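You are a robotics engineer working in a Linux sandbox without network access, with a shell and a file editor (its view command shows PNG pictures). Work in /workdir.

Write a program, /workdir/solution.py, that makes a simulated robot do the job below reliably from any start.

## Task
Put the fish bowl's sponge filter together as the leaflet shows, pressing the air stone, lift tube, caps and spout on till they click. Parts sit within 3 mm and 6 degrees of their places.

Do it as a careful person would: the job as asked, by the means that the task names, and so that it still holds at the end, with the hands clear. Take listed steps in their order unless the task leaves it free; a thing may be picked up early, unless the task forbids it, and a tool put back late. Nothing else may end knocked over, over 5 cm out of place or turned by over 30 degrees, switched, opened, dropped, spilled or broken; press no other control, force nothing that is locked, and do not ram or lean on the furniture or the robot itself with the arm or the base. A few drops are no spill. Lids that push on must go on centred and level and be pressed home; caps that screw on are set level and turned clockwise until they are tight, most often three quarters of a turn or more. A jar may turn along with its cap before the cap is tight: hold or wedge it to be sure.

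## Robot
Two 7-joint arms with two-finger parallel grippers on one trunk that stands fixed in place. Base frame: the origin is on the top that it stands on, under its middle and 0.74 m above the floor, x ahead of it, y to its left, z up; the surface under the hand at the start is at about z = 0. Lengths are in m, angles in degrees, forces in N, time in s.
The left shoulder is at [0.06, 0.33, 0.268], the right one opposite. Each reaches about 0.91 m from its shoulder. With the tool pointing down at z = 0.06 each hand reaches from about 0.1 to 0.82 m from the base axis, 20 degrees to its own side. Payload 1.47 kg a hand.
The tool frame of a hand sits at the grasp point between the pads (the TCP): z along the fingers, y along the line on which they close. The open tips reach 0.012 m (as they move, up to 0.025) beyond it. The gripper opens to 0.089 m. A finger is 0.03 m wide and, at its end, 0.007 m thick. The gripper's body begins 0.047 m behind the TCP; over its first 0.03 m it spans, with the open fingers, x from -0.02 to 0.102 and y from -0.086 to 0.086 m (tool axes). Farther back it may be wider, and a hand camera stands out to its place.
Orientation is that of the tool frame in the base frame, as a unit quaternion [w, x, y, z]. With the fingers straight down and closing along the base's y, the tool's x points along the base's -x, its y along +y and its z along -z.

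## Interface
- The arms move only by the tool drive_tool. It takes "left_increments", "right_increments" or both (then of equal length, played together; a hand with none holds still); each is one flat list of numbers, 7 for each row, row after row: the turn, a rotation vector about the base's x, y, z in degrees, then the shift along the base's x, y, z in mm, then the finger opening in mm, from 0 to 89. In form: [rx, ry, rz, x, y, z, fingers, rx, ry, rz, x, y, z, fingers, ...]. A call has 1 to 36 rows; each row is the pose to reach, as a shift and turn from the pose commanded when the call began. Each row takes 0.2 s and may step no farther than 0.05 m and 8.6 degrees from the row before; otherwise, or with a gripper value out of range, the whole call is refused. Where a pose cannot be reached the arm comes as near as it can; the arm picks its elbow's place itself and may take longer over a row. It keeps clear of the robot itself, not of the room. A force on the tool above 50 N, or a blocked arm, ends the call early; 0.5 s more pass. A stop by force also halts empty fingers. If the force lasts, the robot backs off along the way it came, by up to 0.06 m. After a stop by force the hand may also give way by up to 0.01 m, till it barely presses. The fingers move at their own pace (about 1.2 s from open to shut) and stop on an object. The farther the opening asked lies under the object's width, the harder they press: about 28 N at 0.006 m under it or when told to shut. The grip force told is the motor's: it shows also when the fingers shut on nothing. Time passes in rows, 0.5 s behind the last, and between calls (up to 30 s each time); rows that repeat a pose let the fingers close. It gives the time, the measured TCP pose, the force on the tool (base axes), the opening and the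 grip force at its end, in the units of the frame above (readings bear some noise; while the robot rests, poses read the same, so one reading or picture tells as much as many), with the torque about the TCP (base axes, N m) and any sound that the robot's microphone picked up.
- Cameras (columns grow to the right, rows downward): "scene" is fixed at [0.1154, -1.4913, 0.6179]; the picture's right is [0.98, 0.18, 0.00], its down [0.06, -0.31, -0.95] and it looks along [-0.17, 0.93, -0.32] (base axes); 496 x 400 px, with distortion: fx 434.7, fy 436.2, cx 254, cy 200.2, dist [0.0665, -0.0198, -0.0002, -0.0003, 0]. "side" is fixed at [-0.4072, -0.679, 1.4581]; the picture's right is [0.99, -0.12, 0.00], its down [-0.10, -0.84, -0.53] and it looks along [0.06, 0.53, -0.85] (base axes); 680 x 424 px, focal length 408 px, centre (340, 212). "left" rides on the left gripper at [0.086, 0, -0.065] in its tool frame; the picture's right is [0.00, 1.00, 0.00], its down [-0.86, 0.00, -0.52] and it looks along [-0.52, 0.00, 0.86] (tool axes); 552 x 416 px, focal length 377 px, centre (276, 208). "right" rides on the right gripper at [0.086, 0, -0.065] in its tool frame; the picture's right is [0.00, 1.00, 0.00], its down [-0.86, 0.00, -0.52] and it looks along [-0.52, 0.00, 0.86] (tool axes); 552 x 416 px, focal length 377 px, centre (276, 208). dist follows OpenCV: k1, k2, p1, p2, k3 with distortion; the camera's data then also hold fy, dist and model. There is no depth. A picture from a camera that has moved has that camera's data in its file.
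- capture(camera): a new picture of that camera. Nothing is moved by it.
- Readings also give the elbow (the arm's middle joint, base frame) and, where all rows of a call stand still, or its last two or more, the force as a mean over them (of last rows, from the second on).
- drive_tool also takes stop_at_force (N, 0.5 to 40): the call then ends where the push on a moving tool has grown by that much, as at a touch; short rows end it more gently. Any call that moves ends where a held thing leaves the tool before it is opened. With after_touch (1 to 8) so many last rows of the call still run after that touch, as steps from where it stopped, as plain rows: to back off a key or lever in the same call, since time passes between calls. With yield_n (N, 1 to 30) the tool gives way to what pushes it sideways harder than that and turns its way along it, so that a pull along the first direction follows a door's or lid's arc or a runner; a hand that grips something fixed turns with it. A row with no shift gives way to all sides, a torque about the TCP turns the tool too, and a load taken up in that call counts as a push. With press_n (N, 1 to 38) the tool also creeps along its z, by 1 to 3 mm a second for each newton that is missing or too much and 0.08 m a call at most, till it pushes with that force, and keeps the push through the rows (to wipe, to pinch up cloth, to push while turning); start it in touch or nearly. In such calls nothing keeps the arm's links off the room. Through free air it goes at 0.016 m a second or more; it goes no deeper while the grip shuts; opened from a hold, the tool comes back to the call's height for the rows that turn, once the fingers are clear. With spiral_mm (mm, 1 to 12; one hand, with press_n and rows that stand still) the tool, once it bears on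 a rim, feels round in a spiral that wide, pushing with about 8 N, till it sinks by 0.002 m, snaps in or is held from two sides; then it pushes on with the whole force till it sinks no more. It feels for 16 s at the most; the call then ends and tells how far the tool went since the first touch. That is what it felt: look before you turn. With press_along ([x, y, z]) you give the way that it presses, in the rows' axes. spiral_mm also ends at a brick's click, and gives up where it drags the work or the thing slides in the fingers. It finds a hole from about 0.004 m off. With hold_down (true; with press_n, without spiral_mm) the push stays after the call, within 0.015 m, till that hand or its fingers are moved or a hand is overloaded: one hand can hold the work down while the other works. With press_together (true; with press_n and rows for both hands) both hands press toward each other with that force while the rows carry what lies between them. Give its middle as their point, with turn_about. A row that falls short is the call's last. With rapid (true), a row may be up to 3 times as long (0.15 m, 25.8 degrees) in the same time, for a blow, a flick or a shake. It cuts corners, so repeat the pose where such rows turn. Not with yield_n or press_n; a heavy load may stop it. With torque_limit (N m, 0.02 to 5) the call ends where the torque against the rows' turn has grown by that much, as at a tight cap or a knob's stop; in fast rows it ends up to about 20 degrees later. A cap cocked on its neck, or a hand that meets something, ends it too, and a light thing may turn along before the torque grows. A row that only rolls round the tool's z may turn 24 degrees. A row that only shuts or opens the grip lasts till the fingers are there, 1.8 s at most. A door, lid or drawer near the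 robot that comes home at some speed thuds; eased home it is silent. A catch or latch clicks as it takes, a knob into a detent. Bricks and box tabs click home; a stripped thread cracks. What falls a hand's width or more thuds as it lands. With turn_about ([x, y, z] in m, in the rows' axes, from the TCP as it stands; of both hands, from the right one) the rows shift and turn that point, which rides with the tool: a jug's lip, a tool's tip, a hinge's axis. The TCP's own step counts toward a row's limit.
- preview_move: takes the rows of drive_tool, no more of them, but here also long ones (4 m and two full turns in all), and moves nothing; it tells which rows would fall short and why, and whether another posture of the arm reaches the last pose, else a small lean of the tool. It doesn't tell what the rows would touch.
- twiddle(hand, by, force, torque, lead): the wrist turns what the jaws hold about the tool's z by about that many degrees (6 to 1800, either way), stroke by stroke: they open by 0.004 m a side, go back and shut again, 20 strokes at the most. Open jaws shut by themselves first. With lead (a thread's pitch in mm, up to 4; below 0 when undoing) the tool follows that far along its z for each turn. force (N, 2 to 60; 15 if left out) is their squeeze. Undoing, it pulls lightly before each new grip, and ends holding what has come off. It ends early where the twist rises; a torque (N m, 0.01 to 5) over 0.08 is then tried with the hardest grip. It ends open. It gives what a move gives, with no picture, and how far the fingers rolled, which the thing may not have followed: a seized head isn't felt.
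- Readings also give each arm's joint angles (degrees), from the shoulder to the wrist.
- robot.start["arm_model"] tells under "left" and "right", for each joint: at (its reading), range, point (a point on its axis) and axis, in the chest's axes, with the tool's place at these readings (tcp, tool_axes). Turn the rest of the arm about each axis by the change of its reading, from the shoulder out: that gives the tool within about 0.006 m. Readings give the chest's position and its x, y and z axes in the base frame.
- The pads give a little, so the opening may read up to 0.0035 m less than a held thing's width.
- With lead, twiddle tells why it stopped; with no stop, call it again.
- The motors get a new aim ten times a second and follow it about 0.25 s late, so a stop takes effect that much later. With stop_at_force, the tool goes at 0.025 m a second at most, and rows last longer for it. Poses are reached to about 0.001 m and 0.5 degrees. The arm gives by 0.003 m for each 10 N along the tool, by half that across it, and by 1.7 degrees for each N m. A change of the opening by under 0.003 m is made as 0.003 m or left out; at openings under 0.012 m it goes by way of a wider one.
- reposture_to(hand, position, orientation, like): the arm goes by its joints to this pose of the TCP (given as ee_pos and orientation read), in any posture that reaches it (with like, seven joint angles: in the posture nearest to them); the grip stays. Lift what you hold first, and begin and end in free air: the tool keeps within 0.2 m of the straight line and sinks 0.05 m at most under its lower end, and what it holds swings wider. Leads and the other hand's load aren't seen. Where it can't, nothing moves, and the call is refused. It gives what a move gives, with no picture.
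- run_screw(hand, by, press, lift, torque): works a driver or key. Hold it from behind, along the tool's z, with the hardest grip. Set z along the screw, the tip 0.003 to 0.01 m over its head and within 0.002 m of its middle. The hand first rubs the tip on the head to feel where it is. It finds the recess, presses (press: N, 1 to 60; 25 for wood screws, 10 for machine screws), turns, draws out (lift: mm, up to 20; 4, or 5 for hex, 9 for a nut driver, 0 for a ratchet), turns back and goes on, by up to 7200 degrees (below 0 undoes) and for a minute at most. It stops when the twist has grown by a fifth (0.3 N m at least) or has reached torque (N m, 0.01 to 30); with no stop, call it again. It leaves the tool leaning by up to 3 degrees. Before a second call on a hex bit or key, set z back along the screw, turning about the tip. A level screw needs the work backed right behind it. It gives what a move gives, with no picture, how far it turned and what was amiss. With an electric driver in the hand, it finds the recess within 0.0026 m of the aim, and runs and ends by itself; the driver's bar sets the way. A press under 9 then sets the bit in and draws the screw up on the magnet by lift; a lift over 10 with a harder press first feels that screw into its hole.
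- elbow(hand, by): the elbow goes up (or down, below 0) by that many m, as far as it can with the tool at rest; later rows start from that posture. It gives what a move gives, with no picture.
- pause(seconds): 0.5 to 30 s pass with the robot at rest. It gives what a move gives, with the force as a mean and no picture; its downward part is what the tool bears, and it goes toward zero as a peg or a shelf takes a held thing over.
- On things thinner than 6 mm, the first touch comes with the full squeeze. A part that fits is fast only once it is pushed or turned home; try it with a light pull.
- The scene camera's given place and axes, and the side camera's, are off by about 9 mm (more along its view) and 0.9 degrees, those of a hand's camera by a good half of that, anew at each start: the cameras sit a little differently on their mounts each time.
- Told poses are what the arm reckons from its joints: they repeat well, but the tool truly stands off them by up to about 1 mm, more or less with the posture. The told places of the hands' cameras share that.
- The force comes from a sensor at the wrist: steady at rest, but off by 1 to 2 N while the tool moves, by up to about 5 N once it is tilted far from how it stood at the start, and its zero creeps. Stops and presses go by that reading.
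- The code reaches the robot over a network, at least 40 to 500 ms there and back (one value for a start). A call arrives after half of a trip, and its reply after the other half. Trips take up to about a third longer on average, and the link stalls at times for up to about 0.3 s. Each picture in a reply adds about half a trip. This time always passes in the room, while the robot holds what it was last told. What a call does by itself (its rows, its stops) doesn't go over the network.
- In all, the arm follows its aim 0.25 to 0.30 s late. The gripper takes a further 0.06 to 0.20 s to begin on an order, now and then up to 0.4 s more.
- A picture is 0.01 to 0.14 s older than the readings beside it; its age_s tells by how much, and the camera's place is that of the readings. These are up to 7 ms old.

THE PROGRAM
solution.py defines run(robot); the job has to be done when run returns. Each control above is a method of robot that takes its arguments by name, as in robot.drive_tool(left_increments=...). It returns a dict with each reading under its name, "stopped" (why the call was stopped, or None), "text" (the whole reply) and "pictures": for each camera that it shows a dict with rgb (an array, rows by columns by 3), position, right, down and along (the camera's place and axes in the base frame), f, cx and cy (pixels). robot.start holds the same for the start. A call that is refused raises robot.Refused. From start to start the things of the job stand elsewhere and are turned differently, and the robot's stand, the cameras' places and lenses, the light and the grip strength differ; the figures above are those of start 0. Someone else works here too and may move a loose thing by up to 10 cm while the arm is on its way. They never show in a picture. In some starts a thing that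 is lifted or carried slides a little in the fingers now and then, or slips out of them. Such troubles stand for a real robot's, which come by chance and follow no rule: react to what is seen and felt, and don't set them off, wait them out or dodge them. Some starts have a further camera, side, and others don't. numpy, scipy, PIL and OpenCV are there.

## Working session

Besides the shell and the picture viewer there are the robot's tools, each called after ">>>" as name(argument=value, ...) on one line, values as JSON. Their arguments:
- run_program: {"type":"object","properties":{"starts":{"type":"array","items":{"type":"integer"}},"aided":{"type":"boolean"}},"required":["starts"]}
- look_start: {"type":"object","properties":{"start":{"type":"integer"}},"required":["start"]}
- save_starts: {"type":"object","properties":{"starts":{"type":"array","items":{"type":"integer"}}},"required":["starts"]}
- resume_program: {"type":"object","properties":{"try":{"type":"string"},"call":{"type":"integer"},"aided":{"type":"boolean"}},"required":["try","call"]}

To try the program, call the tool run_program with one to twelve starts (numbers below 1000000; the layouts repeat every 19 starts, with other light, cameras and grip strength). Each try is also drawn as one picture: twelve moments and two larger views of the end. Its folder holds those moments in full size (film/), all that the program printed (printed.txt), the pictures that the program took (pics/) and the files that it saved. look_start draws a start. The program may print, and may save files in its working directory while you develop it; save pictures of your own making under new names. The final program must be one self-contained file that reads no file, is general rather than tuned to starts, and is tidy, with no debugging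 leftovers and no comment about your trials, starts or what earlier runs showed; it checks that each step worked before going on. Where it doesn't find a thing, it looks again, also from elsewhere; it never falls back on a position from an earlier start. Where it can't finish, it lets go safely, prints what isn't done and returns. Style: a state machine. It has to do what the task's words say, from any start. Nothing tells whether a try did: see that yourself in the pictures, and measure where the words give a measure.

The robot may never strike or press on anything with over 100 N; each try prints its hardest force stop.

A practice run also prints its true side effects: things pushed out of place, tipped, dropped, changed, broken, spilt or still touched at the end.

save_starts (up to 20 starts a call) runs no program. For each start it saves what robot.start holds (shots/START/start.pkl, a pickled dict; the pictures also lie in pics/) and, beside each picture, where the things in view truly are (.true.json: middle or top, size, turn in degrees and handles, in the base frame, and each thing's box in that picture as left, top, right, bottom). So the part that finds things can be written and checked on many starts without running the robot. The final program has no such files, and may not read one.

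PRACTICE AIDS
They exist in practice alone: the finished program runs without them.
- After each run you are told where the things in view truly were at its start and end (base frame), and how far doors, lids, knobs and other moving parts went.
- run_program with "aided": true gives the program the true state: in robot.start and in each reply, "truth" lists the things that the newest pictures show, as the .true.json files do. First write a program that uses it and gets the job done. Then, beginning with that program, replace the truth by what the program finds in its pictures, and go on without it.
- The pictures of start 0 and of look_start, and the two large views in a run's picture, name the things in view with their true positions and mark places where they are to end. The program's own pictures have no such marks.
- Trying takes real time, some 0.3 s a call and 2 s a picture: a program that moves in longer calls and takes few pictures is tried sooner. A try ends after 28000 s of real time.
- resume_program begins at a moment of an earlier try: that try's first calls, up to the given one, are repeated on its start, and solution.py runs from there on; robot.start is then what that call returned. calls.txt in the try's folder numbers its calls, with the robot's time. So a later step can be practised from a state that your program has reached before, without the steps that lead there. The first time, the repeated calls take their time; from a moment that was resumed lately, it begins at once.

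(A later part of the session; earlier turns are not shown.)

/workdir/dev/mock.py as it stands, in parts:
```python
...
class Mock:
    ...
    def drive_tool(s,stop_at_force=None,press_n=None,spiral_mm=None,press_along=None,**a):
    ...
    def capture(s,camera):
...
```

```bash
cd /workdir; cat src/p3_bench.py; cat dev/hooks.py
```

```text
# ---------------------------------------------------------------- the workplace

COARSE_RADII = (8, 5, 3, 2)
NEAR_RADII = (14, 9, 5, 3, 2, 2)
FINE_RADII = (5, 3, 2, 2)
WIDE_RADII = (45, 45, 32, 22, 14, 14, 9, 5, 3, 2, 2)


class Bench:
    """What is known of the workplace and of the things on it."""

    def __init__(self, hands):
        self.posts = [Thing(MAST, Pose())] + [Thing(ARM_BASE, Pose(level(hand.chain.shoulder))) for hand in hands]
        self.board = Thing(BOARD, Pose([0.31, 0, 0]))
        self.leaflets, self.neighbours, self.holders = [], [], []
        self.mat = self.ground = self.foot = None
        self.loose, self.fitted = [], []
        self.sorted_out = False
        self.let_downs = []

    def things(self, but=None):
        """All that can hide a part from a camera."""
        return [thing for thing in self.surroundings + self.assembly if thing is not None and thing is not but]

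    def relief(self, but=None):
        return Relief(self.things(but) + self.neighbours, self.ground.heights)

    def airspace(self):
        """The relief for ways through the air, with room for what is not known or may have been moved."""
        unknown = 0.22 if self.ground is None else 0.05 if self.sorted_out else 0.115
        return Relief(self.things() + self.neighbours, np.full(Relief.SHAPE, unknown, np.float32))

    @property
    def assembly(self):
        return [self.foot] + self.fitted

    @property
    def surroundings(self):
        return self.posts + self.leaflets + self.holders + self.loose

    def find_furniture(self, views):
        """Finds the board, the leaflet behind it and the neighbouring kit's mat beside it."""
        hand = views[0].hand
        hand.tint = views[len(views) // 2].board_tint(self.board)
        bare = plan_view(views, "board", BOARD_TOP)
        contrast = box_sum(bare, 0.22, 0.52) - 0.9 * box_sum(bare, 0.25, 0.55)
        board = Thing(BOARD, Pose(peaks(contrast, 0.1, -1, 1)[0]))
        if fit([board], views, [], spread_of([0.02, 0.02, 0], [0, 0, 5]), NEAR_RADII) < 0.25:
            raise Trouble("the work board is not to be seen")
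        self.board = board
        mat = Thing(MAT, board.pose @ Pose([0, self.mat_edge(views), 0]))
        leaflet = Thing(LEAFLET, self.leaflet_edge(views))
        self.mat, self.ground = mat, Relief([board, mat])
        self.neighbours = [Thing(OTHER_KIT, mat.pose)]
        self.leaflets = [leaflet, Thing(OTHER_LEAFLET, mat.pose @ Pose([0.125, 0.02, 0]))]

    def mat_edge(self, views):
        """How far left of the board's middle the mat begins."""
        sides = np.arange(0.26, 0.45, 0.001)
        grid = np.array([[[x, y, BOARD_TOP] for x in np.linspace(-0.09, 0.09, 40)] for y in sides])
        share = plan_view(views, "mat", BOARD_TOP)[Relief.cells(self.board.pose @ grid)].mean(1)
        return sides[np.argmax(share > 0.4)] if share.max() > 0.4 else sides[-1]

    def leaflet_edge(self, views):
        """The pose of the leaflet's lower edge: the longest step from dark to bright behind the board."""
        light = plan_view(views, None, 0.0)
        step = np.clip(np.roll(light, -2, 0) - np.roll(light, 2, 0), 0, 0.5) * (np.roll(light, 2, 0) > 0)
        line = np.linspace(-0.21, 0.21, 70)[:, None] * Y
        poses = [self.board.pose @ Pose([x, y, 0], turn(yaw * Z)) for x in np.arange(0.114, 0.2, 0.002)
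                 for y in np.arange(-0.12, 0.12, 0.006) for yaw in np.arange(-6, 6.1, 0.75)]
        edges = np.array([pose @ line for pose in poses])
        sharp = np.clip(np.roll(light, -1, 0) - np.roll(light, 1, 0), 0, 0.8)
        return poses[int((step + 0.2 * sharp)[Relief.cells(edges)].sum(1).argmax())]

    def follow_board(self, views):
        """Makes the ground agree with close views, for parts that lie by the board's edge."""
        board = Thing(BOARD, self.board.pose)
        fit([board], views, self.things(), spread_of([0.0015, 0.0015, 0], [0, 0, 0.15]), FINE_RADII)
        self.ground = Relief([board, self.mat])

    def in_area(self, place):
        return 0.04 < place[0] < 0.65 and -0.46 < place[1] < self.mat.pose.p[1] + 0.13

    def candidates(self, kind, views, standing=False):
        """Things of a kind that the views show and that are not known yet, the likeliest first."""
        others = self.things()
        hiding = [thing for thing in others if thing.kind.colour != "board"]
        if standing:
            chart = np.mean([plan_view(views, kind.colour, z, hiding) for z in (0.04, 0.06, 0.08, 0.1)], axis=0)
            places = peaks(box_sum(chart, 0.012, 0.012), 0.025, 0.45, 5)
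        else:
            chart = plan_view(views, kind.colour, BOARD_TOP + min(kind.radius, kind.length / 2), hiding)
            chart = box_sum(chart, 1.3 * kind.radius, 1.3 * kind.radius)
            places = blob_middles(chart, 0.3 * kind.radius * kind.length) + peaks(chart, 1.8 * kind.radius, 0.55, 8)
        found, tried = [], []
        for place in filter(self.in_area, places):
            if all(norm(place - other) > 0.5 * kind.radius for other in tried) and len(tried) < 12:
                tried.append(place)
                thing, worth = locate(kind, place, views, others, self.ground, COARSE_RADII, tries=2)
                doubts = sum(other.kind is kind and norm(other.middle - thing.middle) < 0.015
                             for other in self.let_downs)
                found.append((thing, worth - 0.1 * doubts))
        return sorted(found, key=lambda result: -result[1])

    def is_vacant(self, thing):
        return all(norm(level(thing.middle - other.middle)) > 0.8 * max(thing.kind.radius, other.kind.radius)
                   for other in self.loose + self.fitted)

    def find_foot(self, views):
        known, self.foot = self.foot, None
        found = self.candidates(FOOT, views)
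        if not found or found[0][1] < 0.45:
            self.foot = known
            raise Trouble("the filter's foot is not to be seen")
        self.foot = found[0][0]

    def find_loose(self, views, wanted):
        """Adds the loose parts that the views show, up to the numbers that are wanted of each kind."""
        for kinds, standing in ((TUBES, True), ((COARSE,), False), ((FINE,), False),
                                (TUBES, False), ((SPOUT,), False), ((CAP,), False), ((STONE,), False)):
            found = [result for kind in kinds if self.count(kind) < wanted.count(kind)
                     for result in self.candidates(kind, views, standing)]
            for thing, worth in sorted(found, key=lambda result: -result[1]):
                if worth > 0.36 and self.count(thing.kind) < wanted.count(thing.kind) and self.is_vacant(thing):
                    self.loose.append(thing)

    def face_inlet(self, views):
        """Turns the foot's frame so that its x points along the air inlet."""
        darkness = []
        for side in (1, -1):
            point = self.foot.pose @ [side * 0.04, 0, 0.012]
            facing = [view for view in views if side * (view.camera.p - point) @ self.foot.pose.R[:, 0] > -0.03]
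            darkness.append(np.mean([pick(view.share("dark"), view.project(point)[None, None]).item()
                                     for view in facing] or [0.5]))
        if darkness[1] > darkness[0] + 0.3:
            self.foot.pose = self.foot.pose.turned(180 * Z, self.foot.pose.p)

    def refit_assembly(self, views, hiding=(), shifts=(Pose(),)):
        """Follows the foot, with all that is on it, from guesses at its move. Tells whether it is found."""
        best, found = 0.0, []
        for shift, (reach, turns, radii) in itertools.product(shifts, ((0.004, 3, NEAR_RADII), (0.02, 15, WIDE_RADII))):
            moved = [Thing(thing.kind, shift @ thing.pose) for thing in self.assembly]
            support = fit(moved, views, self.surroundings + list(hiding),
                          spread_of([reach, reach, 0.001], [0, 0, turns]), radii)
            if support > best:
                best, found = support, moved
            if best > 0.7:
                break
        if best < 0.45:
            return False
        for thing, new in zip(self.assembly, found):
            thing.pose = new.pose
        return True

    def find_assembly(self, views):
        """Finds the foot with all that is on it, also after it has been moved."""
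        if self.refit_assembly(views):
            return
        centre = level(self.foot.pose.p)
        places = peaks(box_sum(plan_view(views, "dark", 0.025), 0.06, 0.08), 0.03, 0.3, 12)
        shifts = [Pose(place - centre).turned(yaw * Z, place) for place in places
                  if norm(place - centre) < 0.15 for yaw in (0, -20, 20, -40, 40, -60, 60)]
        if not self.refit_assembly(views, shifts=shifts):
            raise Trouble("the filter is not to be seen")

    def settle(self, thing):
        """Takes out the little tilt and height that a fit leaves on a thing which rests on the ground."""
        axis = thing.pose.axis
        for rest in (Z, -Z) + (unit(level(axis)),) * (thing.kind is not STRAINER):
            if angle(axis, rest) < 7:
                thing.pose = thing.pose.turned(swing(axis, rest), thing.middle)
        gap = self.ground.gap(thing.corners)
        if abs(gap) < 0.0035:
            thing.pose = thing.pose.shifted(-gap * Z)

    def free_spots(self, relief):
        """Places on the bare board with the most room round them."""
        def room(taken):
            return cv2.distanceTransform((~taken).astype(np.uint8), cv2.DIST_L2, 3) * Relief.CELL
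        bare = (Relief([self.board]).heights > 0) & (relief.heights < BOARD_TOP + MM)
        chart = np.minimum(room(~bare), 0.04) + 0.2 * np.minimum(room(relief.heights > 0.05), 0.1)
        return peaks(chart * (room(~bare) > 0.022), 0.07, 0, 5)

    def count(self, kind):
        return sum(thing.kind is kind for thing in self.loose)

    def note_holders(self):
        """The lift tube stands on a peg and the strainers stand in a rack; both stay as obstacles."""
        standing = [thing for thing in self.loose if thing.kind in TUBES and thing.pose.axis[2] > 0.9]
        self.holders = [Thing(PEG, Pose(level(thing.middle) + BOARD_TOP * Z)) for thing in standing
                        if thing.kind is LIFT]
        strainers = [level(thing.middle) for thing in standing if thing.kind is STRAINER]
        if len(strainers) == 2:
            self.holders.append(Thing(RACK, Pose(np.mean(strainers, axis=0) + BOARD_TOP * Z,
                                                 turn(heading(strainers[1] - strainers[0]) * Z))))




# ================= DEV HOOKS
import os, time, pickle, traceback
_LOG=None; _VIEWS=[]; _N=[0]; _JOB=[None]; _DEPTH=[0]; _TRUTH={}
def dbg(*a):
    print(*a,file=_LOG,flush=True)
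def _r(v,k=1): return np.round(np.asarray(v,float),k).tolist()
_look=Hand.look
def look(self):
    v=_look(self); v.number=_N[0]; pickle.dump(dict(n=v.number,hand=self.name,width=self.width,truth=_TRUTH.get('now'),calls=_CALLS[0],state=_JOB[0].state),open('views.pk','ab')); _N[0]+=1; _VIEWS.append(v); return v
Hand.look=look
_call=Rig.call; _CALLS=[0]
def call(self,control,**a):
    o=_call(self,control,**a); _CALLS[0]+=1; job=_JOB[0]
    if control=='capture' and o.get('truth'): _TRUTH['now']=o['truth']
    if control=='drive_tool':
        h=job.hand; opts={k:v for k,v in a.items() if 'increments' not in k}
        extra=[l for l in o['text'].split('\n') if l and not l.startswith(('time','left_','right_','chest','left j','right j','truth'))]
        if job.state in ('thread','press','true_up','push') or extra or opts or (job.state=='pick' and len(a[h.name+'_increments'])==21):
            rows=a[h.name+'_increments']
            dbg('      #%d n%d d%s'%(_CALLS[0],len(rows)//7,_r(rows[-4:-1])),opts or '','p',_r(h.pose.p/MM),'F',_r(h.force),'w%.1f g%.1f'%(h.width/MM,h.reading('grasp_force')),('tip '+str(_r(h.pose@h.load.pose.p/MM))) if h.load and job.state in('thread','press') else '',o.get('heard') or '',' '.join(extra).replace('the force on the tool changed by as much as was asked; the commanded pose now lies on the row\'s line, as far along as the','FORCE')[:150])
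    if control=='preview_move' and 'fall short' in o['text']: dbg('      preview',o['text'][o['text'].find('('):][:140])
    if control=='reposture_to': dbg('      reposture')
    return o
Rig.call=call
_fit=fit
def fit(things,views,*a,**k):
    p0=things[0].pose; m0=things[0].middle; s=_fit(things,views,*a,**k); fr=k.get('frame',np.eye(3))
    if not _DEPTH[0]: dbg('    fit',things[0].kind.name,len(things),'v',[v.number for v in views],'sup %.2f'%s,'d',_r(fr.T@(things[0].middle-m0)/MM),'r',_r(fr.T@turn_vector(things[0].pose.R@p0.R.T)))
    return s
_locate=locate
def locate(*a,**k):
    _DEPTH[0]+=1
    try: t,w=_locate(*a,**k)
    finally: _DEPTH[0]-=1
    if _JOB[0].state=='inspect': dbg('    locate',t.kind.name,_r(t.middle/MM),'tilt %.0f worth %.2f'%(t.tilt,w))
    return t,w
_hollow=hollowness
def hollowness(*a):
    h=_hollow(*a); dbg('    hollow',h and round(h,2)); return h
_overlap=Patch.overlap
def overlap(self,t):
    o=_overlap(self,t)
    if not _DEPTH[0]: dbg('      overlap %s %.2f'%(t.kind.name,o))
    return o
Patch.overlap=overlap
def _draw(job,state):
    for v in _VIEWS:
        im=np.clip(v.image*(v.hand.tint if v.hand.tint is not None else 1),0,255).astype(np.uint8)[...,::-1].copy(); b=job.bench
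        things=[t for t in b.loose+b.assembly+[b.board]+b.leaflets[:1] if t is not None]
        if job.part is not None and job.part not in things: things.append(job.part)
        things+=v.carried
        for t in things:
            if v.shows(v.project(t.corners)).any() or t.kind in(BOARD,LEAFLET):
                for p in v.project(v.outline(t,[o for o in things if o is not t and o.kind is not BOARD])[0]): cv2.circle(im,(int(p[0]*16),int(p[1]*16)),10,(0,0,255),-1,cv2.LINE_AA,4)
        cv2.putText(im,'%d %s'%(v.number,state),(4,16),0,.6,(0,255,255),2); cv2.imwrite('ov/%03d.jpg'%v.number,im,[cv2.IMWRITE_JPEG_QUALITY,92])
    _VIEWS.clear()
import io, zlib, base64
class _P(pickle.Pickler):
    def persistent_id(s,o):
        if isinstance(o,View): return 'None'
        if isinstance(o,Rig): return 'RIG'
        if isinstance(o,(type,Kind)):
            for k,v in list(globals().items()):
                if v is o and (isinstance(o,Kind) or o.__module__==__name__): return k
class _U(pickle.Unpickler):
    def persistent_load(s,k): return None if k=='None' else s.rig if k=='RIG' else globals()[k]
def _snap(job):
    if job.bench.ground is not None: job.bench.ground.charts={}
    b=io.BytesIO(); _P(b).dump(dict(job.__dict__,overview=[],_n=_N[0],_c=_CALLS[0],_sounds=job.rig.sounds,_readings={k:v for k,v in job.rig.readings.items() if k not in('pictures','truth','text')})); return zlib.compress(b.getvalue())
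def restore(blob,robot):
    job=Job.__new__(Job); rig=Rig.__new__(Rig); rig.robot=robot; u=_U(io.BytesIO(zlib.decompress(blob))); u.rig=rig; job.__dict__.update(u.load())
    rig.sounds=job._sounds; rig.readings=job._readings; _N[0]=job._n; _CALLS[0]=job._c; _JOB[0]=job; return job
def _wrap(name):
    f=getattr(Job,name)
    def g(self):
        self.state=name; t0=time.process_time(); dbg('%s  [t %.0f call %d pic %d %s]'%(name.upper(),self.rig.readings['time'],_CALLS[0],_N[0],self.hand.name),self.seat.kind.name if self.seat else '')
        if name not in('choose','plan'): open('states/%04d_%s.pk'%(_CALLS[0],name),'wb').write(_snap(self))
        try: return f(self)
        except Trouble as e: dbg('  TROUBLE',e); raise
        except Exception: dbg(traceback.format_exc()); raise
        finally:
            if name=='plan' and self.course:
                p=self.course; g=p.grasp; tl=p.goal.pose@g.held.pose.inverse()
                dbg('    plan %s %s cost %.1f g%.1f w%.0f+%.0f lean %.0f/%.0f yaw %.0f/%.0f fall %.0f held %s cpu %.1f'%(p.hand.name,'SEAT' if p.goal.seat else 'rest%s%d'%(_r(p.goal.pose.p[:2],2),angle(p.goal.pose.axis,Z)),p.cost,g.cost,g.width/MM,(g.opening-g.width)/MM,lean(g.tool),lean(tl),lean_and_yaw(g.tool.R)[1],lean_and_yaw(tl.R)[1],p.fall/MM,_r(g.held.middle/MM),time.process_time()-t0))
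            if name=='sort_out': dbg('    loose',[(t.kind.name[:6],_r(t.middle[:2],2)) for t in self.bench.loose])
            if name=='align' and self.target is not None and self.hand.load: dbg('    target',_r(self.target.p/MM),'held mid',_r(self.hand.pose@self.hand.load.middle/MM))
            if name in('align','check','inspect','set_down') and self.seat and 'now' in _TRUTH:
                key=self.seat.kind.name.split()[0]; dbg('    truth',[(_r(np.array(t['centre'])/MM,0),t['tilt'],t['yaw']) for t in _TRUTH['now'] if key in t['name'] and (key!='strainer' or 'tube' in t['name'])])
            _draw(self,name)
            pickle.dump(dict(state=name,calls=_CALLS[0],mounts=[(h.mount.p,h.mount.R,h.tint) for h in self.hands]),open('last.pkl','wb'))
    setattr(Job,name,g)
for _s in State:
    if _s is not State.DONE: _wrap(_s.name.lower())
RESUME=None
def run(robot):
    global _LOG
    _LOG=open('log.txt','w'); os.makedirs('ov',exist_ok=True); os.makedirs('states',exist_ok=True); _N[0]=_CALLS[0]=0
    if RESUME: job=restore(base64.b64decode(RESUME),robot); first=State[job.state.upper()]; job.setbacks=0
    else: job=Job(robot); _JOB[0]=job; job.state=''; first=State.SURVEY
    job.MOST_SETBACKS=int(SETBACKS); job.run(first); dbg('END t %.0f calls %d pics %d setbacks %d cpu %.0f'%(job.rig.readings['time'],_CALLS[0],_N[0],job.setbacks,time.process_time()))
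```

```bash
cd /workdir; cat src/p2_vision.py
```

```text
# ---------------------------------------------------------------- pictures

# Colours as log(red / green), log(blue / green) and log(green), each less that of the bare board.
SHADES = [
    ("board", 0.0, 0.0, 0.05), ("board", -0.07, 0.04, -0.2), ("board", 0.08, -0.15, 0.1),
    ("table", 0.08, -0.04, -0.5), ("table", 0.03, -0.01, -1.1), ("table", 0.25, -0.4, -0.6),
    ("table", -0.05, 0.02, -0.7), ("paper", -0.06, 0.14, 0.15), ("mat", -0.37, 0.17, -0.75),
    ("dark", -0.16, 0.23, -0.5), ("dark", -0.11, 0.21, -1.0), ("dark", -0.09, 0.17, -1.9),
    ("dark", -0.15, 0.22, -0.1),
    ("blue", -0.65, 0.69, -0.4), ("blue", -0.6, 0.65, -1.2), ("pale", -0.4, 0.39, -0.05),
    ("pale", -0.38, 0.38, -0.5), ("green", -0.8, -0.22, -0.2), ("green", -0.7, -0.2, -0.9),
    ("clear", -0.36, -0.12, -0.3), ("clear", -0.4, -0.14, -0.9),
]
BOARD_SHADE = np.array([0.08, -0.18, 5.08])
ALIKE = {"green": ("green", "clear"), "clear": ("green", "clear")}


def camera_pose(picture):
    u, _, v = np.linalg.svd(np.array([picture[key] for key in ("right", "down", "along")], float).T)
    return Pose(picture["position"], u @ v)


def pick(image, pixels, method=cv2.INTER_LINEAR):
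    """Values of an image at pixel places that are given as rows by columns by 2."""
    return cv2.remap(image, np.ascontiguousarray(pixels, np.float32), None, method,
                     borderMode=cv2.BORDER_REPLICATE)


def cut_off(corners, least):
    """Points that span the part of a convex body that lies beyond a least z."""
    kept, lost = corners[corners[:, 2] >= least], corners[corners[:, 2] < least]
    spans = lost[None] - kept[:, None]
    crossings = kept[:, None] + spans * (least - kept[:, None, 2:]) / spans[..., 2:]
    return np.vstack([kept, crossings.reshape(-1, 3)])


class View:
    """A picture of a hand's camera, with where it was taken from."""

    def __init__(self, picture, hand):
        self.hand = hand
        self.tool = camera_pose(picture) @ hand.told_mount.inverse()
        self.focal = float(picture["f"])
        self.centre = np.array([picture["cx"], picture["cy"]], float) - 0.5
        self.image = cv2.GaussianBlur(np.asarray(picture["rgb"], np.float32), (0, 0), 0.7)
        self.size = np.array(self.image.shape[1::-1])
        self.fingers = Thing(Kind("fingers", "dark", finger_solids(round(hand.width / MM, 1))), self.tool)
        self.links = Thing(Kind("links", "dark", link_solids(round(hand.width / MM))), self.tool)
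        self.carried = [Thing(load.kind.pinched(hand.width), self.tool @ load.pose) for load in [hand.load] if load]
        self.shares = {}

    @property
    def camera(self):
        return self.tool @ self.hand.mount

    def project(self, points):
        local = self.camera.inverse() @ points
        return local[..., :2] / np.maximum(local[..., 2:], 0.01) * self.focal + self.centre

    def rays(self, pixels):
        return np.c_[(pixels - self.centre) / self.focal, np.ones(len(pixels))] @ self.camera.R.T

    def shows(self, pixels, border=3):
        return ((pixels > border) & (pixels < self.size - 1 - border)).all(-1)

    def board_tint(self, board):
        """The gains that give the bare board its usual colour in this camera."""
        grid = np.array(list(itertools.product(np.linspace(-0.1, 0.1, 30), np.linspace(-0.2, 0.2, 60), [0])))
        pixels = self.project(board.pose @ grid + BOARD_TOP * Z)
        colours = pick(self.image, pixels[self.shows(pixels)][None])[0]
        colours = colours[colours[:, 0] >= np.percentile(colours[:, 0], 45)]
        return np.exp(BOARD_SHADE[2] + np.array([BOARD_SHADE[0], 0, BOARD_SHADE[1]])) / np.median(colours, 0)

    @cached_property
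    def labels(self):
        red, green, blue = cv2.split(np.log(cv2.GaussianBlur(self.image, (0, 0), 0.7) * self.hand.tint + 4))
        weights = np.array([1, 1, 0.2], np.float32)
        shade = (np.dstack([red - green, blue - green, green]) - BOARD_SHADE).astype(np.float32) * weights
        known = np.array([row[1:] for row in SHADES], np.float32) * weights
        return (shade @ known.T - (known ** 2).sum(1) / 2).argmax(-1)

    def share(self, colour):
        """How surely each pixel has this colour, from 0 to 1."""
        if colour not in self.shares:
            wanted = np.array([row[0] in ALIKE.get(colour, (colour,)) for row in SHADES], np.float32)
            self.shares[colour] = cv2.GaussianBlur(wanted[self.labels], (0, 0), 0.7)
        return self.shares[colour]

    def mask(self, things, grow=0):
        """The pixels that things cover."""
        mask, back = np.zeros(self.image.shape[:2], np.uint8), self.camera.inverse()
        for thing in things:
            for solid in thing.kind.solids:
                points = cut_off(back @ thing.pose @ solid.corners, 0.02)
                if len(points):
                    pixels = points[:, :2] / points[:, 2:] * self.focal + self.centre
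                    cv2.fillConvexPoly(mask, cv2.convexHull((pixels * 8).astype(np.int32)), 1, shift=3)
        return cv2.dilate(mask, np.ones((2 * grow + 1,) * 2, np.uint8)) > 0

    def depths(self, rays, things):
        """The depth at which each ray first meets one of the things."""
        depths = np.full(len(rays), np.inf)
        eye, lengths = self.camera.p, np.linalg.norm(rays, axis=1)
        for thing in things:
            back = thing.pose.inverse()
            origin, local = back @ eye, rays @ back.R.T
            for solid in thing.kind.solids:
                way = solid.middle - origin
                near = np.flatnonzero(way @ way - (local @ way / lengths) ** 2 < solid.radius ** 2)
                if len(near):
                    enter, leave = solid.crossing(origin, local[near])
                    depths[near] = np.minimum(depths[near], np.where((enter < leave) & (enter > 0), enter, np.inf))
        return depths

    def contour(self, corners, spacing):
        """Points round the picture of a convex figure, with the outward normals there."""
        pixels = self.project(corners)
        ring = cv2.convexHull(pixels.astype(np.float32), returnPoints=False)[:, 0]
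        ring = np.r_[ring, ring[0]]
        sides = np.diff(pixels[ring], axis=0)
        marks = np.r_[0, np.cumsum(np.linalg.norm(sides, axis=1) + 1e-9)]
        count = int(np.clip(marks[-1] / spacing, 10, 120))
        spots = (np.arange(count) + 0.5) * marks[-1] / count
        k = np.searchsorted(marks, spots) - 1
        shares = ((spots - marks[k]) / (marks[k + 1] - marks[k]))[:, None]
        points = corners[ring[k]] * (1 - shares) + corners[ring[k + 1]] * shares
        return points, sides[k][:, ::-1] * [1, -1] / (marks[k + 1] - marks[k])[:, None]

    def outline(self, thing, others):
        """The visible edges of a thing: points, normals, and which of them lie on its silhouette."""
        eye = thing.pose.inverse() @ self.camera.p
        figures = [(solid.corners, True) for solid in thing.kind.solids]
        figures += [(rim, False) for rim in thing.kind.rims
                    if unit(eye - rim.mean(0))[2] * np.sign(rim[0, 2] - thing.kind.length / 2) > 0.3]
        pieces = [(*self.contour(thing.pose @ corners, 3.5), outer) for corners, outer in figures]
        points, normals = (np.vstack([piece[k] for piece in pieces]) for k in (0, 1))
        outer = np.concatenate([np.full(len(piece[0]), piece[2]) for piece in pieces])
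        pixels, depths = self.project(points), (self.camera.inverse() @ points)[:, 2]
        beside = self.rays(pixels + np.where(outer, 1.5, 3)[:, None] * normals)
        own = self.depths(beside, [thing])
        keep = self.shows(pixels) & np.where(outer, np.isinf(own), np.abs(own - depths) < 0.008)
        for rays in (beside, self.rays(pixels - 2 * normals)):
            keep &= self.depths(rays, others) > depths - 0.003
        hand = [self.links] if thing is self.fingers else [self.links, self.fingers]
        for shift in (-3, 3):
            keep &= self.depths(self.rays(pixels + shift * normals), hand) > depths + 0.012
        return points[keep], normals[keep], outer[keep]

    def edges(self, pixels, normals, outer, colour, radius):
        """How far along each normal the likeliest edge lies, and whether there is one."""
        steps = np.arange(-radius - 3, radius + 3.01, 0.5)
        lines = pixels[:, None] + steps[None, :, None] * normals[:, None]
        along = (normals[:, ::-1] * [1, -1])[:, None]
        profile = sum(pick(self.image, lines + k * along, cv2.INTER_CUBIC) for k in (-1, 0, 1)) / 3
        slope = np.linalg.norm((profile[:, 2:] - profile[:, :-2]) * self.hand.tint, axis=2)[:, 3:-3]
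        share = pick(self.share(colour), lines)
        border = np.where(outer[:, None], (0.2 + share[:, :-10]) * (1.2 - share[:, 10:]), 1)
        peak = (slope[:, 1:-1] >= slope[:, :-2]) & (slope[:, 1:-1] >= slope[:, 2:]) & (slope[:, 1:-1] > 2.5)
        score = peak * np.sqrt(slope[:, 1:-1]) * border * np.exp(-0.5 * (steps[5:-5] / radius) ** 2)
        best, row = score.argmax(1), np.arange(len(pixels))
        before, top, after = (slope[row, best + k] for k in range(3))
        return (steps[5:-5][best] + 0.25 * (before - after) / np.minimum(before - 2 * top + after, -1e-6),
                score.max(1) > 0.3)


def fit(things, views, others, spread, radii, frame=np.eye(3), calibrate=False):
    """Moves things as one till their edges lie on those in the views. Tells what share then do.

    The spread says how far off their pose may be, along and about the frame's axes. The edges are
    sought within each of the radii (pixels) in turn. Calibrating also corrects the camera's mount,
    with the fingers as a further mark.
    """
    hand, count = views[0].hand, 12 + 2 * len(views)
    slack = np.r_[spread[:3], np.radians(spread[3:]), np.repeat([0.012, 0.01], 3) * calibrate,
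                  np.full(count - 12, 0.7 if len(views) > 1 else 0)] + 1e-7
    total, support = np.zeros(count), 0.0
    for radius in radii:
        slopes, misses, seen, pivot = [], [], 0, things[0].middle
        for k, view in enumerate(views):
            for figure in things + [view.fingers] * calibrate:
                moves = figure is not view.fingers
                hiding = [other for other in others + things + view.carried if other is not figure] * moves
                points, normals, outer = view.outline(figure, hiding)
                if len(points) < 5:
                    continue
                pixels = view.project(points) + total[12 + 2 * k:14 + 2 * k] * moves
                miss, found = view.edges(pixels, normals, outer, figure.kind.colour, radius)
                found &= outer | (radius < 10)
                local = view.camera.inverse() @ points
                pull = np.c_[normals, -(normals * local[:, :2]).sum(1) / local[:, 2]] * view.focal / local[:, 2:]
                push = pull @ view.camera.R.T * moves
                rows = np.zeros((len(points), count))
                rows[:, :12] = np.c_[push @ frame, np.cross(points - pivot, push) @ frame,
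                                     -pull, -np.cross(local, pull)]
                rows[:, 12 + 2 * k:14 + 2 * k] = normals * moves
                slopes.append(rows[found] * slack)
                misses.append(miss[found])
                seen += len(points)
        if not slopes:
            return 0.0
        slopes, misses, step = np.vstack(slopes), np.concatenate(misses), np.zeros(count)
        for width in (0.7 * radius, 0.4 * radius, 0.3 * radius):
            weighted = slopes.T / (1 + ((misses - slopes @ step) / width) ** 2) / max(1.0, width) ** 2
            step = np.linalg.solve(weighted @ slopes + np.eye(count), weighted @ misses - total / slack)
        support = float((np.abs(misses - slopes @ step) < 0.9).sum() / seen)
        step *= slack
        total += step
        for thing in things:
            thing.pose = thing.pose.turned(frame @ np.degrees(step[3:6]), pivot).shifted(frame @ step[:3])
        if calibrate:
            hand.mount = hand.mount @ Pose(step[6:9], turn(np.degrees(step[9:12])))
    return support


def spread_of(shift, degrees):
    return np.r_[np.broadcast_to(shift, 3), np.broadcast_to(degrees, 3)].astype(float)


class Patch:
    """The pixels round a place in some views, to weigh guesses at how a thing lies there."""

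    def __init__(self, kind, middle, views, others):
        self.parts = []
        reach = np.linalg.norm(kind.corners - kind.middle, axis=1).max() + 0.008
        for view in views:
            distance = norm(middle - view.camera.p)
            hiding = [other for other in others if other.kind.colour in ALIKE.get(kind.colour, (kind.colour,))
                      or (other.kind.colour != "board" and norm(other.middle - view.camera.p) < distance)]
            disc = np.zeros(view.image.shape[:2], np.uint8)
            cv2.circle(disc, view.project(middle).round().astype(int).tolist(),
                       int(1.1 * view.focal * reach / distance), 1, -1)
            valid = np.flatnonzero((disc > 0) & ~view.mask(hiding, 2) & ~view.mask([view.fingers, view.links], 5))
            self.parts.append((view, valid, view.share(kind.colour).ravel()[valid]))

    def overlap(self, thing):
        """The pixels that both the guess and the colour cover, over those that either does."""
        both, either = 0.0, 30.0
        for view, valid, share in self.parts:
            covered = view.mask([thing]).ravel()[valid]
            both += share[covered].sum()
            either += covered.sum() + share[~covered].sum()
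        return float(both / either)


def resting(kind, axes, place, ground):
    """A thing that lies on the ground in this attitude, its middle over the place."""
    thing = Thing(kind, Pose(level(place) - level(axes @ kind.middle), axes))
    thing.pose = thing.pose.shifted(-ground.gap(thing.corners) * Z)
    return thing


def attitudes(kind):
    """The ways that a thing may stand or lie."""
    if kind is FOOT:
        return [turn(yaw * Z) for yaw in range(-90, 90, 10)]
    spins = range(0, 360, 30) if kind is SPOUT else [0]
    rolls = (SPOUT_ROLL, -SPOUT_ROLL) if kind is SPOUT else [0]
    upright = [turn(spin * Z) @ turn(flip * X) for spin in spins for flip in ((0, 180) if kind is SPOUT else [0])]
    lying = [turn(yaw * Z) @ turn(90 * Y) @ turn(roll * Z)
             for yaw in range(0, 360, 8 if kind in TUBES else 20) for roll in rolls]
    tipped = [turn(30 * toward(yaw)) for yaw in range(0, 360, 60)] if kind in (CAP, COARSE, FINE) else []
    return upright + lying + tipped


def locate(kind, place, views, others, ground, radii, guesses=(), tries=7):
    """The best fit of a thing near a place, with its worth from 0 to 1."""
    starts = [resting(kind, axes, place, ground) for axes in attitudes(kind)]
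    patch = Patch(kind, np.mean([start.middle for start in starts], axis=0), views, others)
    starts.sort(key=patch.overlap, reverse=True)
    chosen = [Thing(kind, guess.pose) for guess in guesses]
    if guesses and kind.stands and kind is not SPOUT:
        chosen.append(resting(kind, np.eye(3), place, ground))
    for start in starts:
        if len(chosen) < tries and all(
                angle(start.pose.axis, other.pose.axis) > 25
                or (kind in (SPOUT, FOOT) and angle(start.pose.R[:, 0], other.pose.R[:, 0]) > 50) for other in chosen):
            chosen.append(start)
    results = []
    for thing in chosen:
        support = fit([thing], views, others, spread_of([0.02, 0.02, 0.004], [1, 1, 25] if kind is FOOT else 25), radii)
        afloat = max(0.0, abs(ground.gap(thing.corners)) - 0.004) / 0.05
        askew = 0.06 * (7 < thing.tilt % 90 < 83)
        results.append((patch.overlap(thing) * (0.5 + 0.5 * support) - afloat - askew, thing))
    worth, thing = max(results, key=lambda result: result[0])
    return thing, worth


def hollowness(thing, views):
    """How much darker than its margin the middle of a thing's lower end looks; None if it isn't seen."""
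    kind, end = thing.kind, thing.pose
    view = max(views, key=lambda view: -unit(view.camera.p - end.p) @ end.axis)
    sight = unit(view.camera.p - end.p)
    if -sight @ end.axis < 0.3:
        return None
    across = unit(np.cross(end.axis, sight))
    middles = np.array([end.p + a * across + b * np.cross(end.axis, across)
                        for a in np.linspace(-0.0007, 0.0007, 5) for b in np.linspace(-0.0012, 0.0012, 5)])
    reach = 0.55 * kind.socket + 0.45 * kind.radius
    left, middle, right = (pick(view.image, view.project(middles + side * reach * across)[None])[0].sum(1) + 10
                           for side in (-1, 0, 1))
    return float(np.log(np.minimum(left, right) / middle).max())


def plan_view(views, colour, height, hiding=()):
    """A map of where the views see a colour at this height; with no colour, of their brightness."""
    places = Relief.places(*np.indices(Relief.SHAPE)) + height * Z
    votes, lookers = np.zeros(Relief.SHAPE, np.float32), np.zeros(Relief.SHAPE, np.float32)
    for view in views:
        pixels = view.project(places)
        hand = [view.fingers, view.links] + view.carried
        hidden = view.mask(hiding, 2) | view.mask(hand, 8 if view.hand.calibrated else 25)
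        seen = view.shows(pixels) * pick((~hidden).astype(np.float32), pixels)
        votes += seen * pick(view.share(colour) if colour else np.log(view.image[..., 1] + 4), pixels)
        lookers += seen
    return np.where(lookers > 0.5, votes / np.maximum(lookers, 0.5), 0).astype(np.float32)


def box_sum(chart, length, breadth):
    """The mean of a map over a box round each cell."""
    return cv2.blur(chart, (int(breadth / Relief.CELL) | 1, int(length / Relief.CELL) | 1))


def peaks(chart, apart, least, most):
    """The places of a map's highest tops."""
    chart, found = chart.copy(), []
    while len(found) < most and chart.max() > least:
        row, column = np.unravel_index(chart.argmax(), chart.shape)
        found.append(Relief.places(row, column))
        cv2.circle(chart, (int(column), int(row)), int(apart / Relief.CELL), 0, -1)
    return found


def blob_middles(chart, least_area):
    count, _, stats, middles = cv2.connectedComponentsWithStats((chart > 0.5).astype(np.uint8))
    return [Relief.places(*middles[k][::-1]) for k in range(1, count)
            if stats[k, cv2.CC_STAT_AREA] * Relief.CELL ** 2 > least_area]
```

```bash
cd /workdir; ls; ls runs 2>/dev/null | tail -5; ls runs/021*/ | head -20; cat /tmp/s1.py; python3 /tmp/s1.py | cut -c1-220 | head -70; cat dev/p1.py
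```

```text
data
dev
pics
runs
shots
showtruth.py
solution.py
src
start0
021_start2
021_start4
021_start5
021_start9
022_start2
runs/021_start0/:
calls.txt
film
film.png
last.pkl
log.txt
ov
pics
printed.txt
solution.py
states
views.pk

runs/021_start10/:
calls.txt
film
film.png
last.pkl
log.txt
ov
import re,sys,glob,numpy as np
for f in sorted(glob.glob(f'/workdir/runs/{sys.argv[1]}_start*/log.txt')):
    s=f.split('start')[1].split('/')[0]; L=open(f).read().split('\n')
    for i,l in enumerate(L):
        if l.strip().startswith('plan '): m=re.search(r'plan (.).*lean \d+/(\d+) yaw \S+/(\S+)',l); plan=m[1]+m[2]+' y'+m[3]
        if l.strip().startswith('target'): tg=np.array(eval(re.search(r'target (\[.*?\])',l)[1])); hm=np.array(eval(re.search(r'mid (\[.*?\])',l)[1])); tr=eval(L[i+1].strip()[6:]); tr=min(tr,key=lambda t:np.linalg.norm(t[0]-hm)) if tr else None
        if l.startswith('THREAD') and 'sponge' in l:
            j=i+1; out=[]
            while not re.match('CHECK|RECOVER|END',L[j]):
                x=L[j]; j+=1
                if x.startswith('PRESS'): out.append('|')
                if 'stop_at' in x and 'tip' in x:
                    t=np.array(eval(re.search(r'tip (\[.*?\])',x)[1])); w=float(re.search(r' w([\d.]+)',x)[1])
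                    if t[2]<108: out.append('%+.1f%+.1f:%.0f%s'%(*(t-tg)[:2],t[2],'R' if w>38 else ''))
            print(s,l.split('] ')[1][0],plan,'err',(np.array(tr[0])-hm).round(1),tr[1],' '.join(out))
# offline planner check
exec(open('/workdir/dev/v2.py').read().split("if __name__")[0])
st=pickle.load(open(sorted(glob.glob('/workdir/shots/*/start.pkl'))[0],'rb'))
for s in map(int,sys.argv[1:]) if sys.argv[1:] else STARTS:
    L,H,b=cached(s); rig=Rig(types.SimpleNamespace(start=st)); hands=[Hand(rig,'right'),Hand(rig,'left')]; b.sorted_out=True
    for g in b.loose:
        es=[e for e in L if e['tag'] not in('survey','foot') and NAMES[e['tag'].rsplit(' ',1)[0]] is g.kind and norm(level(e['v'].camera@[0,0,.19]-g.middle))<.05]
        es=[e for e in es if e['hand']==es[-1]['hand']]
        if es:
            vs=[e['v'] for e in es]; g.pose=locate(g.kind,g.middle,vs[:2],b.things(g),b.ground,NEAR_RADII,[g])[0].pose
            if g.kind is STONE and (hollowness(g,vs) or .2)<(hollowness(g.flipped(),vs) or .2): g.pose=g.flipped().pose
        if g.kind in SPONGES+(CAP,) and g.tilt>90: g.pose=g.flipped().pose
        b.settle(g)
    act=hands[0]; print('start',s)
    for seat in leaflet_steps():
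        part=min([t for t in b.loose if t.kind is seat.kind],key=lambda t:norm(t.middle-seat.pose(b.foot).p))
        for k in range(3):
            t0=time.time()
            try: p=Planner(b,hands,act,part).plan(seat)
            except Trouble as e: print('   FAIL',e,part.middle.round(3),round(part.tilt)); break
            g=p.grasp; tl=p.goal.pose@g.held.pose.inverse(); act=p.hand
            if len(sys.argv)==2 or p.cost>2 or act is hands[1]: print('  %-14s %s t%3.0f %s %s cost %.1f g%.1f w%.0f+%.0f lean %.0f/%.0f yaw %.0f/%.0f fall %.0f %.1fs'%(seat.kind.name,part.middle[:2].round(2),part.tilt,p.hand.name[0],'SEAT' if p.goal.seat else 'rest%s%d'%(p.goal.pose.p[:2].round(2),angle(p.goal.pose.axis,Z)),p.cost,g.cost,g.width/MM,(g.opening-g.width)/MM,lean(g.tool),lean(tl),lean_and_yaw(g.tool.R)[1],lean_and_yaw(tl.R)[1],p.fall/MM,time.time()-t0),flush=True)
            part.pose=p.goal.pose
            if p.goal.seat: break
        b.loose.remove(part); part.pose=seat.pose(b.foot); b.fitted.append(part)Traceback (most recent call last):
  File "/tmp/s1.py", line 2, in <module>
    for f in sorted(glob.glob(f'/workdir/runs/{sys.argv[1]}_start*/log.txt')):
                                               ~~~~~~~~^^^
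IndexError: list index out of range
```

```bash
cd /workdir; python3 /tmp/s1.py 021 | cut -c1-260; grep -n "^CHECK\|^REVIEW\|^TRUE\|^PRESS" runs/021_start0/log.txt | tail -4; tail -3 runs/021_start0/calls.txt | cut -c1-200; tail -42 runs/021_start0/log.txt | cut -c1-200
```

```text
0 c r20 y-105 err [0.3 1.5 0.4] 2 +0.3-0.6:103R +0.4-0.5:100R | +0.2-0.6:33R
0 c r10 y104 err [ 0.1 -0.5  0.2] 2 +0.9+0.0:102 -0.7-0.4:96R | -0.2-0.4:81R +0.0-0.3:81R +0.2-0.1:80R
0 f r10 y-90 err [-1.1  1.  -0.4] 0 -0.6-0.1:104R -0.2+0.4:100R | +0.1+0.8:64R
0 f r10 y90 err [ 0.2 -1.1  0.2] 0 +0.7+0.7:105 +0.2-0.1:104 +1.1-0.4:102 +0.9-1.1:98R | +0.6-1.5:61R
10 c r20 y-75 err [-0.1  2.   1.1] 2 +0.5+0.0:102R +0.4+0.1:99R | +0.4+1.4:90R +0.0+0.4:89R +0.2-0.2:33R
10 c r10 y105 err [ 0.6 -1.2  1.6] 1 +0.5-0.3:104 +1.0+0.2:103 +0.7-0.5:103 +0.5-0.7:102 -0.5+0.4:98R -0.1+0.7:99R | -0.9+0.4:31R
10 f l10 y-90 err [-0.3  0.2 -0.1] 1 -0.8-0.3:100R -0.8-0.3:100R | +0.0-0.4:64R
10 f l10 y90 err [ 0.  -1.3 -0.2] 2 +0.5+0.8:104 +0.8+0.4:104 -0.1-1.1:99R -0.2-1.1:100R | -0.2-1.0:62R
12 c r10 y103 err [ 0.1 -1.   1.5] 0 -0.4+1.0:104 +0.5+1.2:103 -0.2-0.4:102 -0.1-0.5:98R | -0.6-1.2:31R
12 c r10 y-77 err [0.  1.  0.9] 1 +0.0-0.3:99R +0.1-0.3:99R | +0.4-0.6:33R
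12 f l0 y-106 err [-0.5  0.2  0.5] 0 -0.6-0.5:100R -0.3-0.6:99R | +0.7-1.3:63R
12 f r0 y-106 err [0.  0.6 0.8] 0 +0.3-0.2:104R -0.1+0.0:100R | +0.3-0.3:63R
13 c r10 y-103 err [0.  1.5 1. ] 0 +0.2+1.4:102 +0.5+1.2:99 | -0.1-0.3:92R +0.9+0.8:83R +0.5+1.5:83R
13 c r20 y122 err [ 0.5 -1.9  1.3] 1 +0.9+1.0:104 +1.0+1.1:104 +0.8+0.0:103 +0.8-0.1:102 -0.3+1.6:102 -0.5+1.4:100 | -0.8+0.8:89 -0.9+0.4:87 +0.0+0.8:84
2 c r20 y-75 err [-1.5  0.9  0.1] 3 +0.0+0.5:103R +0.1+0.3:100R | +0.2+0.3:34R
4 c r20 y-75 err [-0.4  1.1 -0.1] 0 +0.5+1.0:104 -0.4+0.5:103 -0.6+1.3:101R -0.6+1.5:100R | -0.6+0.9:32R
4 c r10 y-76 err [-0.5  0.7  0.9] 0 -0.3+0.5:100R +0.1+0.6:100R | +0.1+0.1:33R
4 f r10 y-90 err [-0.1  1.6  0.5] 1 +0.0+0.1:102R +0.1+0.5:100R | -0.2+1.2:95R +0.3+1.1:94R +0.3+1.4:94R
4 f r10 y-90 err [0.7 0.3 0.1] 4 -0.5+0.2:100R -0.5+0.3:100R | -0.3+0.2:91R +0.1+0.0:65R
4 f l0 y-105 err [1.1 0.7 1.5] 0 +1.1-0.9:102 +0.9-0.9:100 | -0.4+0.1:96R +0.1+0.3:96R -0.6-0.2:68R
5 c l10 y-105 err [ 0.5  0.5 -0.2] 0 +1.0-0.8:105 +0.8-0.6:104 +1.1+0.2:103 +1.1+0.3:102 +0.1-0.7:102 +0.1-1.1:102 | +0.5-1.2:97 -0.4-0.9:93 -0.2-0.7:92
5 c l10 y-105 err [ 0.5  2.8 14.1] 1 +0.4+0.6:98 +0.2+0.5:100 | +1.2-0.1:92 +1.1+0.4:91 +0.8+0.1:88
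5 c r30 y-75 err [-1.3  4.1  0.7] 177 -0.1+0.6:105 -0.1+0.3:104R -0.6+1.0:101R -0.3+1.3:100R | -0.8+2.1:90R -0.5+2.6:89R -0.6+1.9:89R
5 c r10 y-76 err [0.1 1.1 1.1] 1 +0.0+0.8:104 +0.0-0.2:100R | +0.2-0.1:31R
5 f l10 y-90 err [0.  0.9 0.6] 2 +0.6-0.2:104 +0.5+0.3:104 -0.7+1.4:100R -0.8+1.5:99R | -0.2+0.7:62R
5 f l20 y75 err [-0.3 -2.1  1. ] 1 -0.7-0.4:103R -0.7-0.3:99R | -0.6-1.1:86R -0.7-0.5:62R
9 c r10 y-74 err [-0.9  2.1  0.7] 0 -0.1+1.1:104 +0.2+1.2:103 -0.6+0.7:98R -0.4+0.8:99R | -0.8-0.7:31R
9 c r10 y-74 err [-0.5  0.9  0.7] 0 -0.1+1.7:101 +0.1+2.0:99 | +1.0+1.6:95 +1.6+3.1:93 +3.2+4.3:91
9 c r10 y-74 err [ 1.9 -6.  15.5] 1 -0.3+0.0:100 -0.4+0.1:100 | +0.2+0.1:89 -0.2-0.2:86 +0.2+0.5:85
9 c r45 y122 err [-0.3  0.6 -0.9] 0 +0.5-0.2:107 +1.4-0.4:107 +1.4-0.1:106 +1.4-0.6:105 +0.2+1.3:104 +0.1+1.2:104 +0.9+0.5:104 +0.9+0.4:103 -1.4+0.9:102 -2.1+0.3:97R | -2.1+0.5:32R
9 f l0 y-102 err [0.1 1.6 1.6] 3 -0.1+0.0:104 +0.3-0.1:104 +0.6+0.6:104 +0.0+1.5:101R | +0.4+1.7:93R +0.0+0.9:93R +0.1+0.6:93R
9 f l0 y-102 err [-0.1  0.5  0.5] 2 -0.2+0.8:107R +0.4-0.4:98R +0.3-0.2:97R | +0.1-0.8:62R
9 f l0 y-102 err [0.4 1.5 1.1] 0 +0.6+0.3:104 +0.9+0.5:103 +0.6+0.7:102 +0.7+0.8:102 | -0.2+0.6:97R +0.1+0.9:84R +0.3+0.1:83R
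519:TRUE_UP  [t 1011 call 493 pic 80 left] spout
528:PRESS  [t 1015 call 497 pic 81 left] spout
542:CHECK  [t 1037 call 510 pic 81 left] spout
548:REVIEW  [t 1037 call 511 pic 82 left] spout
517 1047.8 s capture
518 1048.8 s preview_move
519 1054.9 s drive_tool
      #490 n2 d[0.4, 0.1, -0.8]  p [313.6, 6.3, 160.1] F [0.2, 0.2, 1.3] w42.8 g27.3 tip [327.4, 25.3, 134.0]  
      #491 n2 d[0.5, 0.4, 0.1]  p [314.8, 6.3, 160.2] F [0.2, 0.3, 1.0] w42.8 g27.3 tip [328.6, 25.3, 134.1]  
      #492 n2 d[-0.7, 0.4, -0.0]  p [314.5, 7.6, 160.2] F [0.3, -0.1, 1.2] w42.8 g27.2 tip [328.3, 26.6, 134.1]  
      #493 n10 d[0.0, 0.0, -9.0] {'stop_at_force': 6} p [314.4, 6.5, 151.6] F [1.6, -1.8, 1.5] w42.8 g27.6 tip [328.3, 25.4, 125.4]  
TRUE_UP  [t 1011 call 493 pic 80 left] spout
      #494 n2 d[0.2, -0.3, 0.1]  p [314.4, 6.8, 151.7] F [1.4, -1.8, 1.2] w42.8 g27.3   
      #495 n2 d[0.1, -0.3, -0.0]  p [314.4, 6.8, 151.6] F [1.5, -1.6, 0.9] w42.8 g27.7   
      #496 n2 d[0.1, -0.2, -0.2]  p [314.6, 6.6, 151.4] F [1.3, -0.9, 0.5] w42.8 g27.2   
    fit spout 1 v [80] sup 0.98 d [0.1, 0.1, 0.0] r [0.1, 0.5, 0.2]
    fit spout 1 v [80] sup 0.97 d [0.2, 0.1, 0.1] r [-0.0, 1.2, 0.2]
    fit foot 11 v [80] sup 0.67 d [-0.5, 0.3, 0.9] r [-0.0, 0.0, -0.2]
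    fit foot 11 v [80] sup 0.67 d [-0.5, 0.3, 0.9] r [-0.0, 0.0, -0.1]
    fit lift tube 1 v [80] sup 0.93 d [0.3, -0.1, -0.0] r [0.0, 0.0, -0.0]
PRESS  [t 1015 call 497 pic 81 left] spout
      #498 n5 d[0.0, 0.0, -4.3] {'stop_at_force': 5} p [314.7, 6.2, 150.6] F [0.5, 0.3, 2.2] w42.8 g27.0 tip [328.4, 25.1, 124.4]  stopped in row 5 (left hand): FORCE tool got
      #499 n2 d[0.0, 0.0, -1.5]  p [314.8, 6.1, 150.5] F [0.1, 0.1, 5.9] w42.8 g27.0 tip [328.6, 24.9, 124.3]  
      #500 n2 d[-0.5, 0.5, -1.5]  p [314.5, 6.3, 150.5] F [1.3, 0.2, 8.3] w42.8 g27.1 tip [328.3, 25.1, 124.2]  
      #501 n2 d[-0.2, 0.4, -1.5]  p [314.5, 6.0, 150.3] F [1.2, 0.1, 10.1] w42.8 g27.4 tip [328.2, 25.0, 124.2]  
      #502 n2 d[-0.2, 0.6, -1.5]  p [314.4, 6.2, 150.3] F [0.7, -0.1, 14.9] w42.8 g27.2 tip [328.2, 25.0, 124.1]  
      #503 n2 d[-0.2, 0.4, -1.5]  p [314.5, 6.1, 150.2] F [0.7, 0.3, 17.2] w42.8 g27.3 tip [328.2, 25.0, 124.0]  
      #504 n2 d[-0.2, 0.6, -1.5]  p [314.5, 6.2, 150.1] F [0.3, -0.1, 21.0] w42.8 g27.9 tip [328.2, 25.1, 123.9]  
      #505 n2 d[-0.3, 0.4, -1.5]  p [315.0, 6.5, 149.2] F [1.9, -1.3, 20.8] w42.8 g27.3 tip [328.8, 25.3, 122.9] snap heard: snap
      #506 n2 d[2.4, -3.0, 7.8]  p [315.5, 6.4, 149.4] F [-0.4, 1.0, 6.3] w42.8 g27.8 tip [329.0, 25.2, 123.0]  
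      #507 n2 d[0.4, -0.6, 2.0]  p [315.4, 6.3, 149.6] F [0.4, 2.2, 2.2] w42.8 g27.4 tip [328.8, 25.1, 123.2]  
      #508 n2 d[0.1, 0.2, 0.4]  p [315.8, 6.2, 149.7] F [0.2, 0.5, 1.0] w42.8 g27.3 tip [329.1, 24.9, 123.2]  
      #509 n3 d[0.0, 0.0, 0.0]  p [315.8, 6.2, 149.7] F [0.3, 0.1, 1.0] w52.0 g0.0 tip [329.1, 24.9, 123.2]  
      #510 n9 d[0.9, -0.2, 52.0]  p [316.4, 5.8, 202.5] F [0.0, 0.2, 1.0] w52.0 g0.1   
CHECK  [t 1037 call 510 pic 81 left] spout
    fit foot 11 v [81] sup 0.75 d [-0.1, 0.2, -1.2] r [-0.0, 0.0, 0.6]
    fit spout 1 v [81] sup 0.88 d [0.1, -1.0, 1.1] r [0.1, -0.0, -12.9]
      overlap spout 0.90
    truth [([320.0, 28.0, 137.0], 0, -104.0)]
CHOOSE  [t 1037 call 511 pic 82 left] spout
REVIEW  [t 1037 call 511 pic 82 left] spout
    fit foot 12 v [82, 83] sup 0.88 d [0.6, -1.0, 0.4] r [-0.0, -0.0, -0.5]
    fit cap 1 v [82, 83] sup 0.96 d [-0.2, -0.4, -0.7] r [0.3, -0.1, -0.0]
      overlap cap 0.77
    fit cap 1 v [82, 83] sup 0.99 d [-0.1, -0.2, -0.2] r [-0.7, -0.1, 0.0]
      overlap cap 0.82
    fit spout 1 v [82, 83] sup 0.83 d [0.1, -0.6, 0.0] r [-0.5, 0.8, -15.0]
      overlap spout 0.89
END t 1055 calls 519 pics 84 setbacks 0 cpu 53
```

```bash
cd /workdir; cat src/p0_geometry.py src/p1_motion.py > solution.py; cat >> solution.py <<'E'

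def run(robot):
    import types
    def show(tag,o):
        print(tag,[ (t['name'],t['centre'],t['yaw']) for t in o.get('truth',[]) if t['name'] in('spout',) or 'spout' in t['name'] or 'foot' in t['name']])
    o=robot.capture(camera='left'); show('before',o)
    o=robot.drive_tool(left_increments=[0,0,0,0,0,0,36]*3); print(o['left_gripper_width'],o['left_torque'],o['left_force'])
    p=np.array(o['left_ee_pos']); c=np.array([0.3291,0.0249,0.14])-p
    for k in range(5):
        o=robot.drive_tool(left_increments=[0,0,1.5,0,0,0,36,0,0,3,0,0,0,36,0,0,3,0,0,0,36],turn_about=c.tolist()); print(o['left_gripper_width'],o['left_torque'],o['left_force'],o['stopped'],o.get('heard'))
        c=np.array([0.3291,0.0249,0.14])-np.array(o['left_ee_pos'])
        show('k',robot.capture(camera='left'))
    o=robot.drive_tool(left_increments=[0,0,0,0,0,0,56]*3)
    o=robot.drive_tool(left_increments=[0,0,0,0,0,25,56,0,0,0,0,0,50,56])
    show('after',robot.capture(camera='left'))
E
```

```text
(no output)
```

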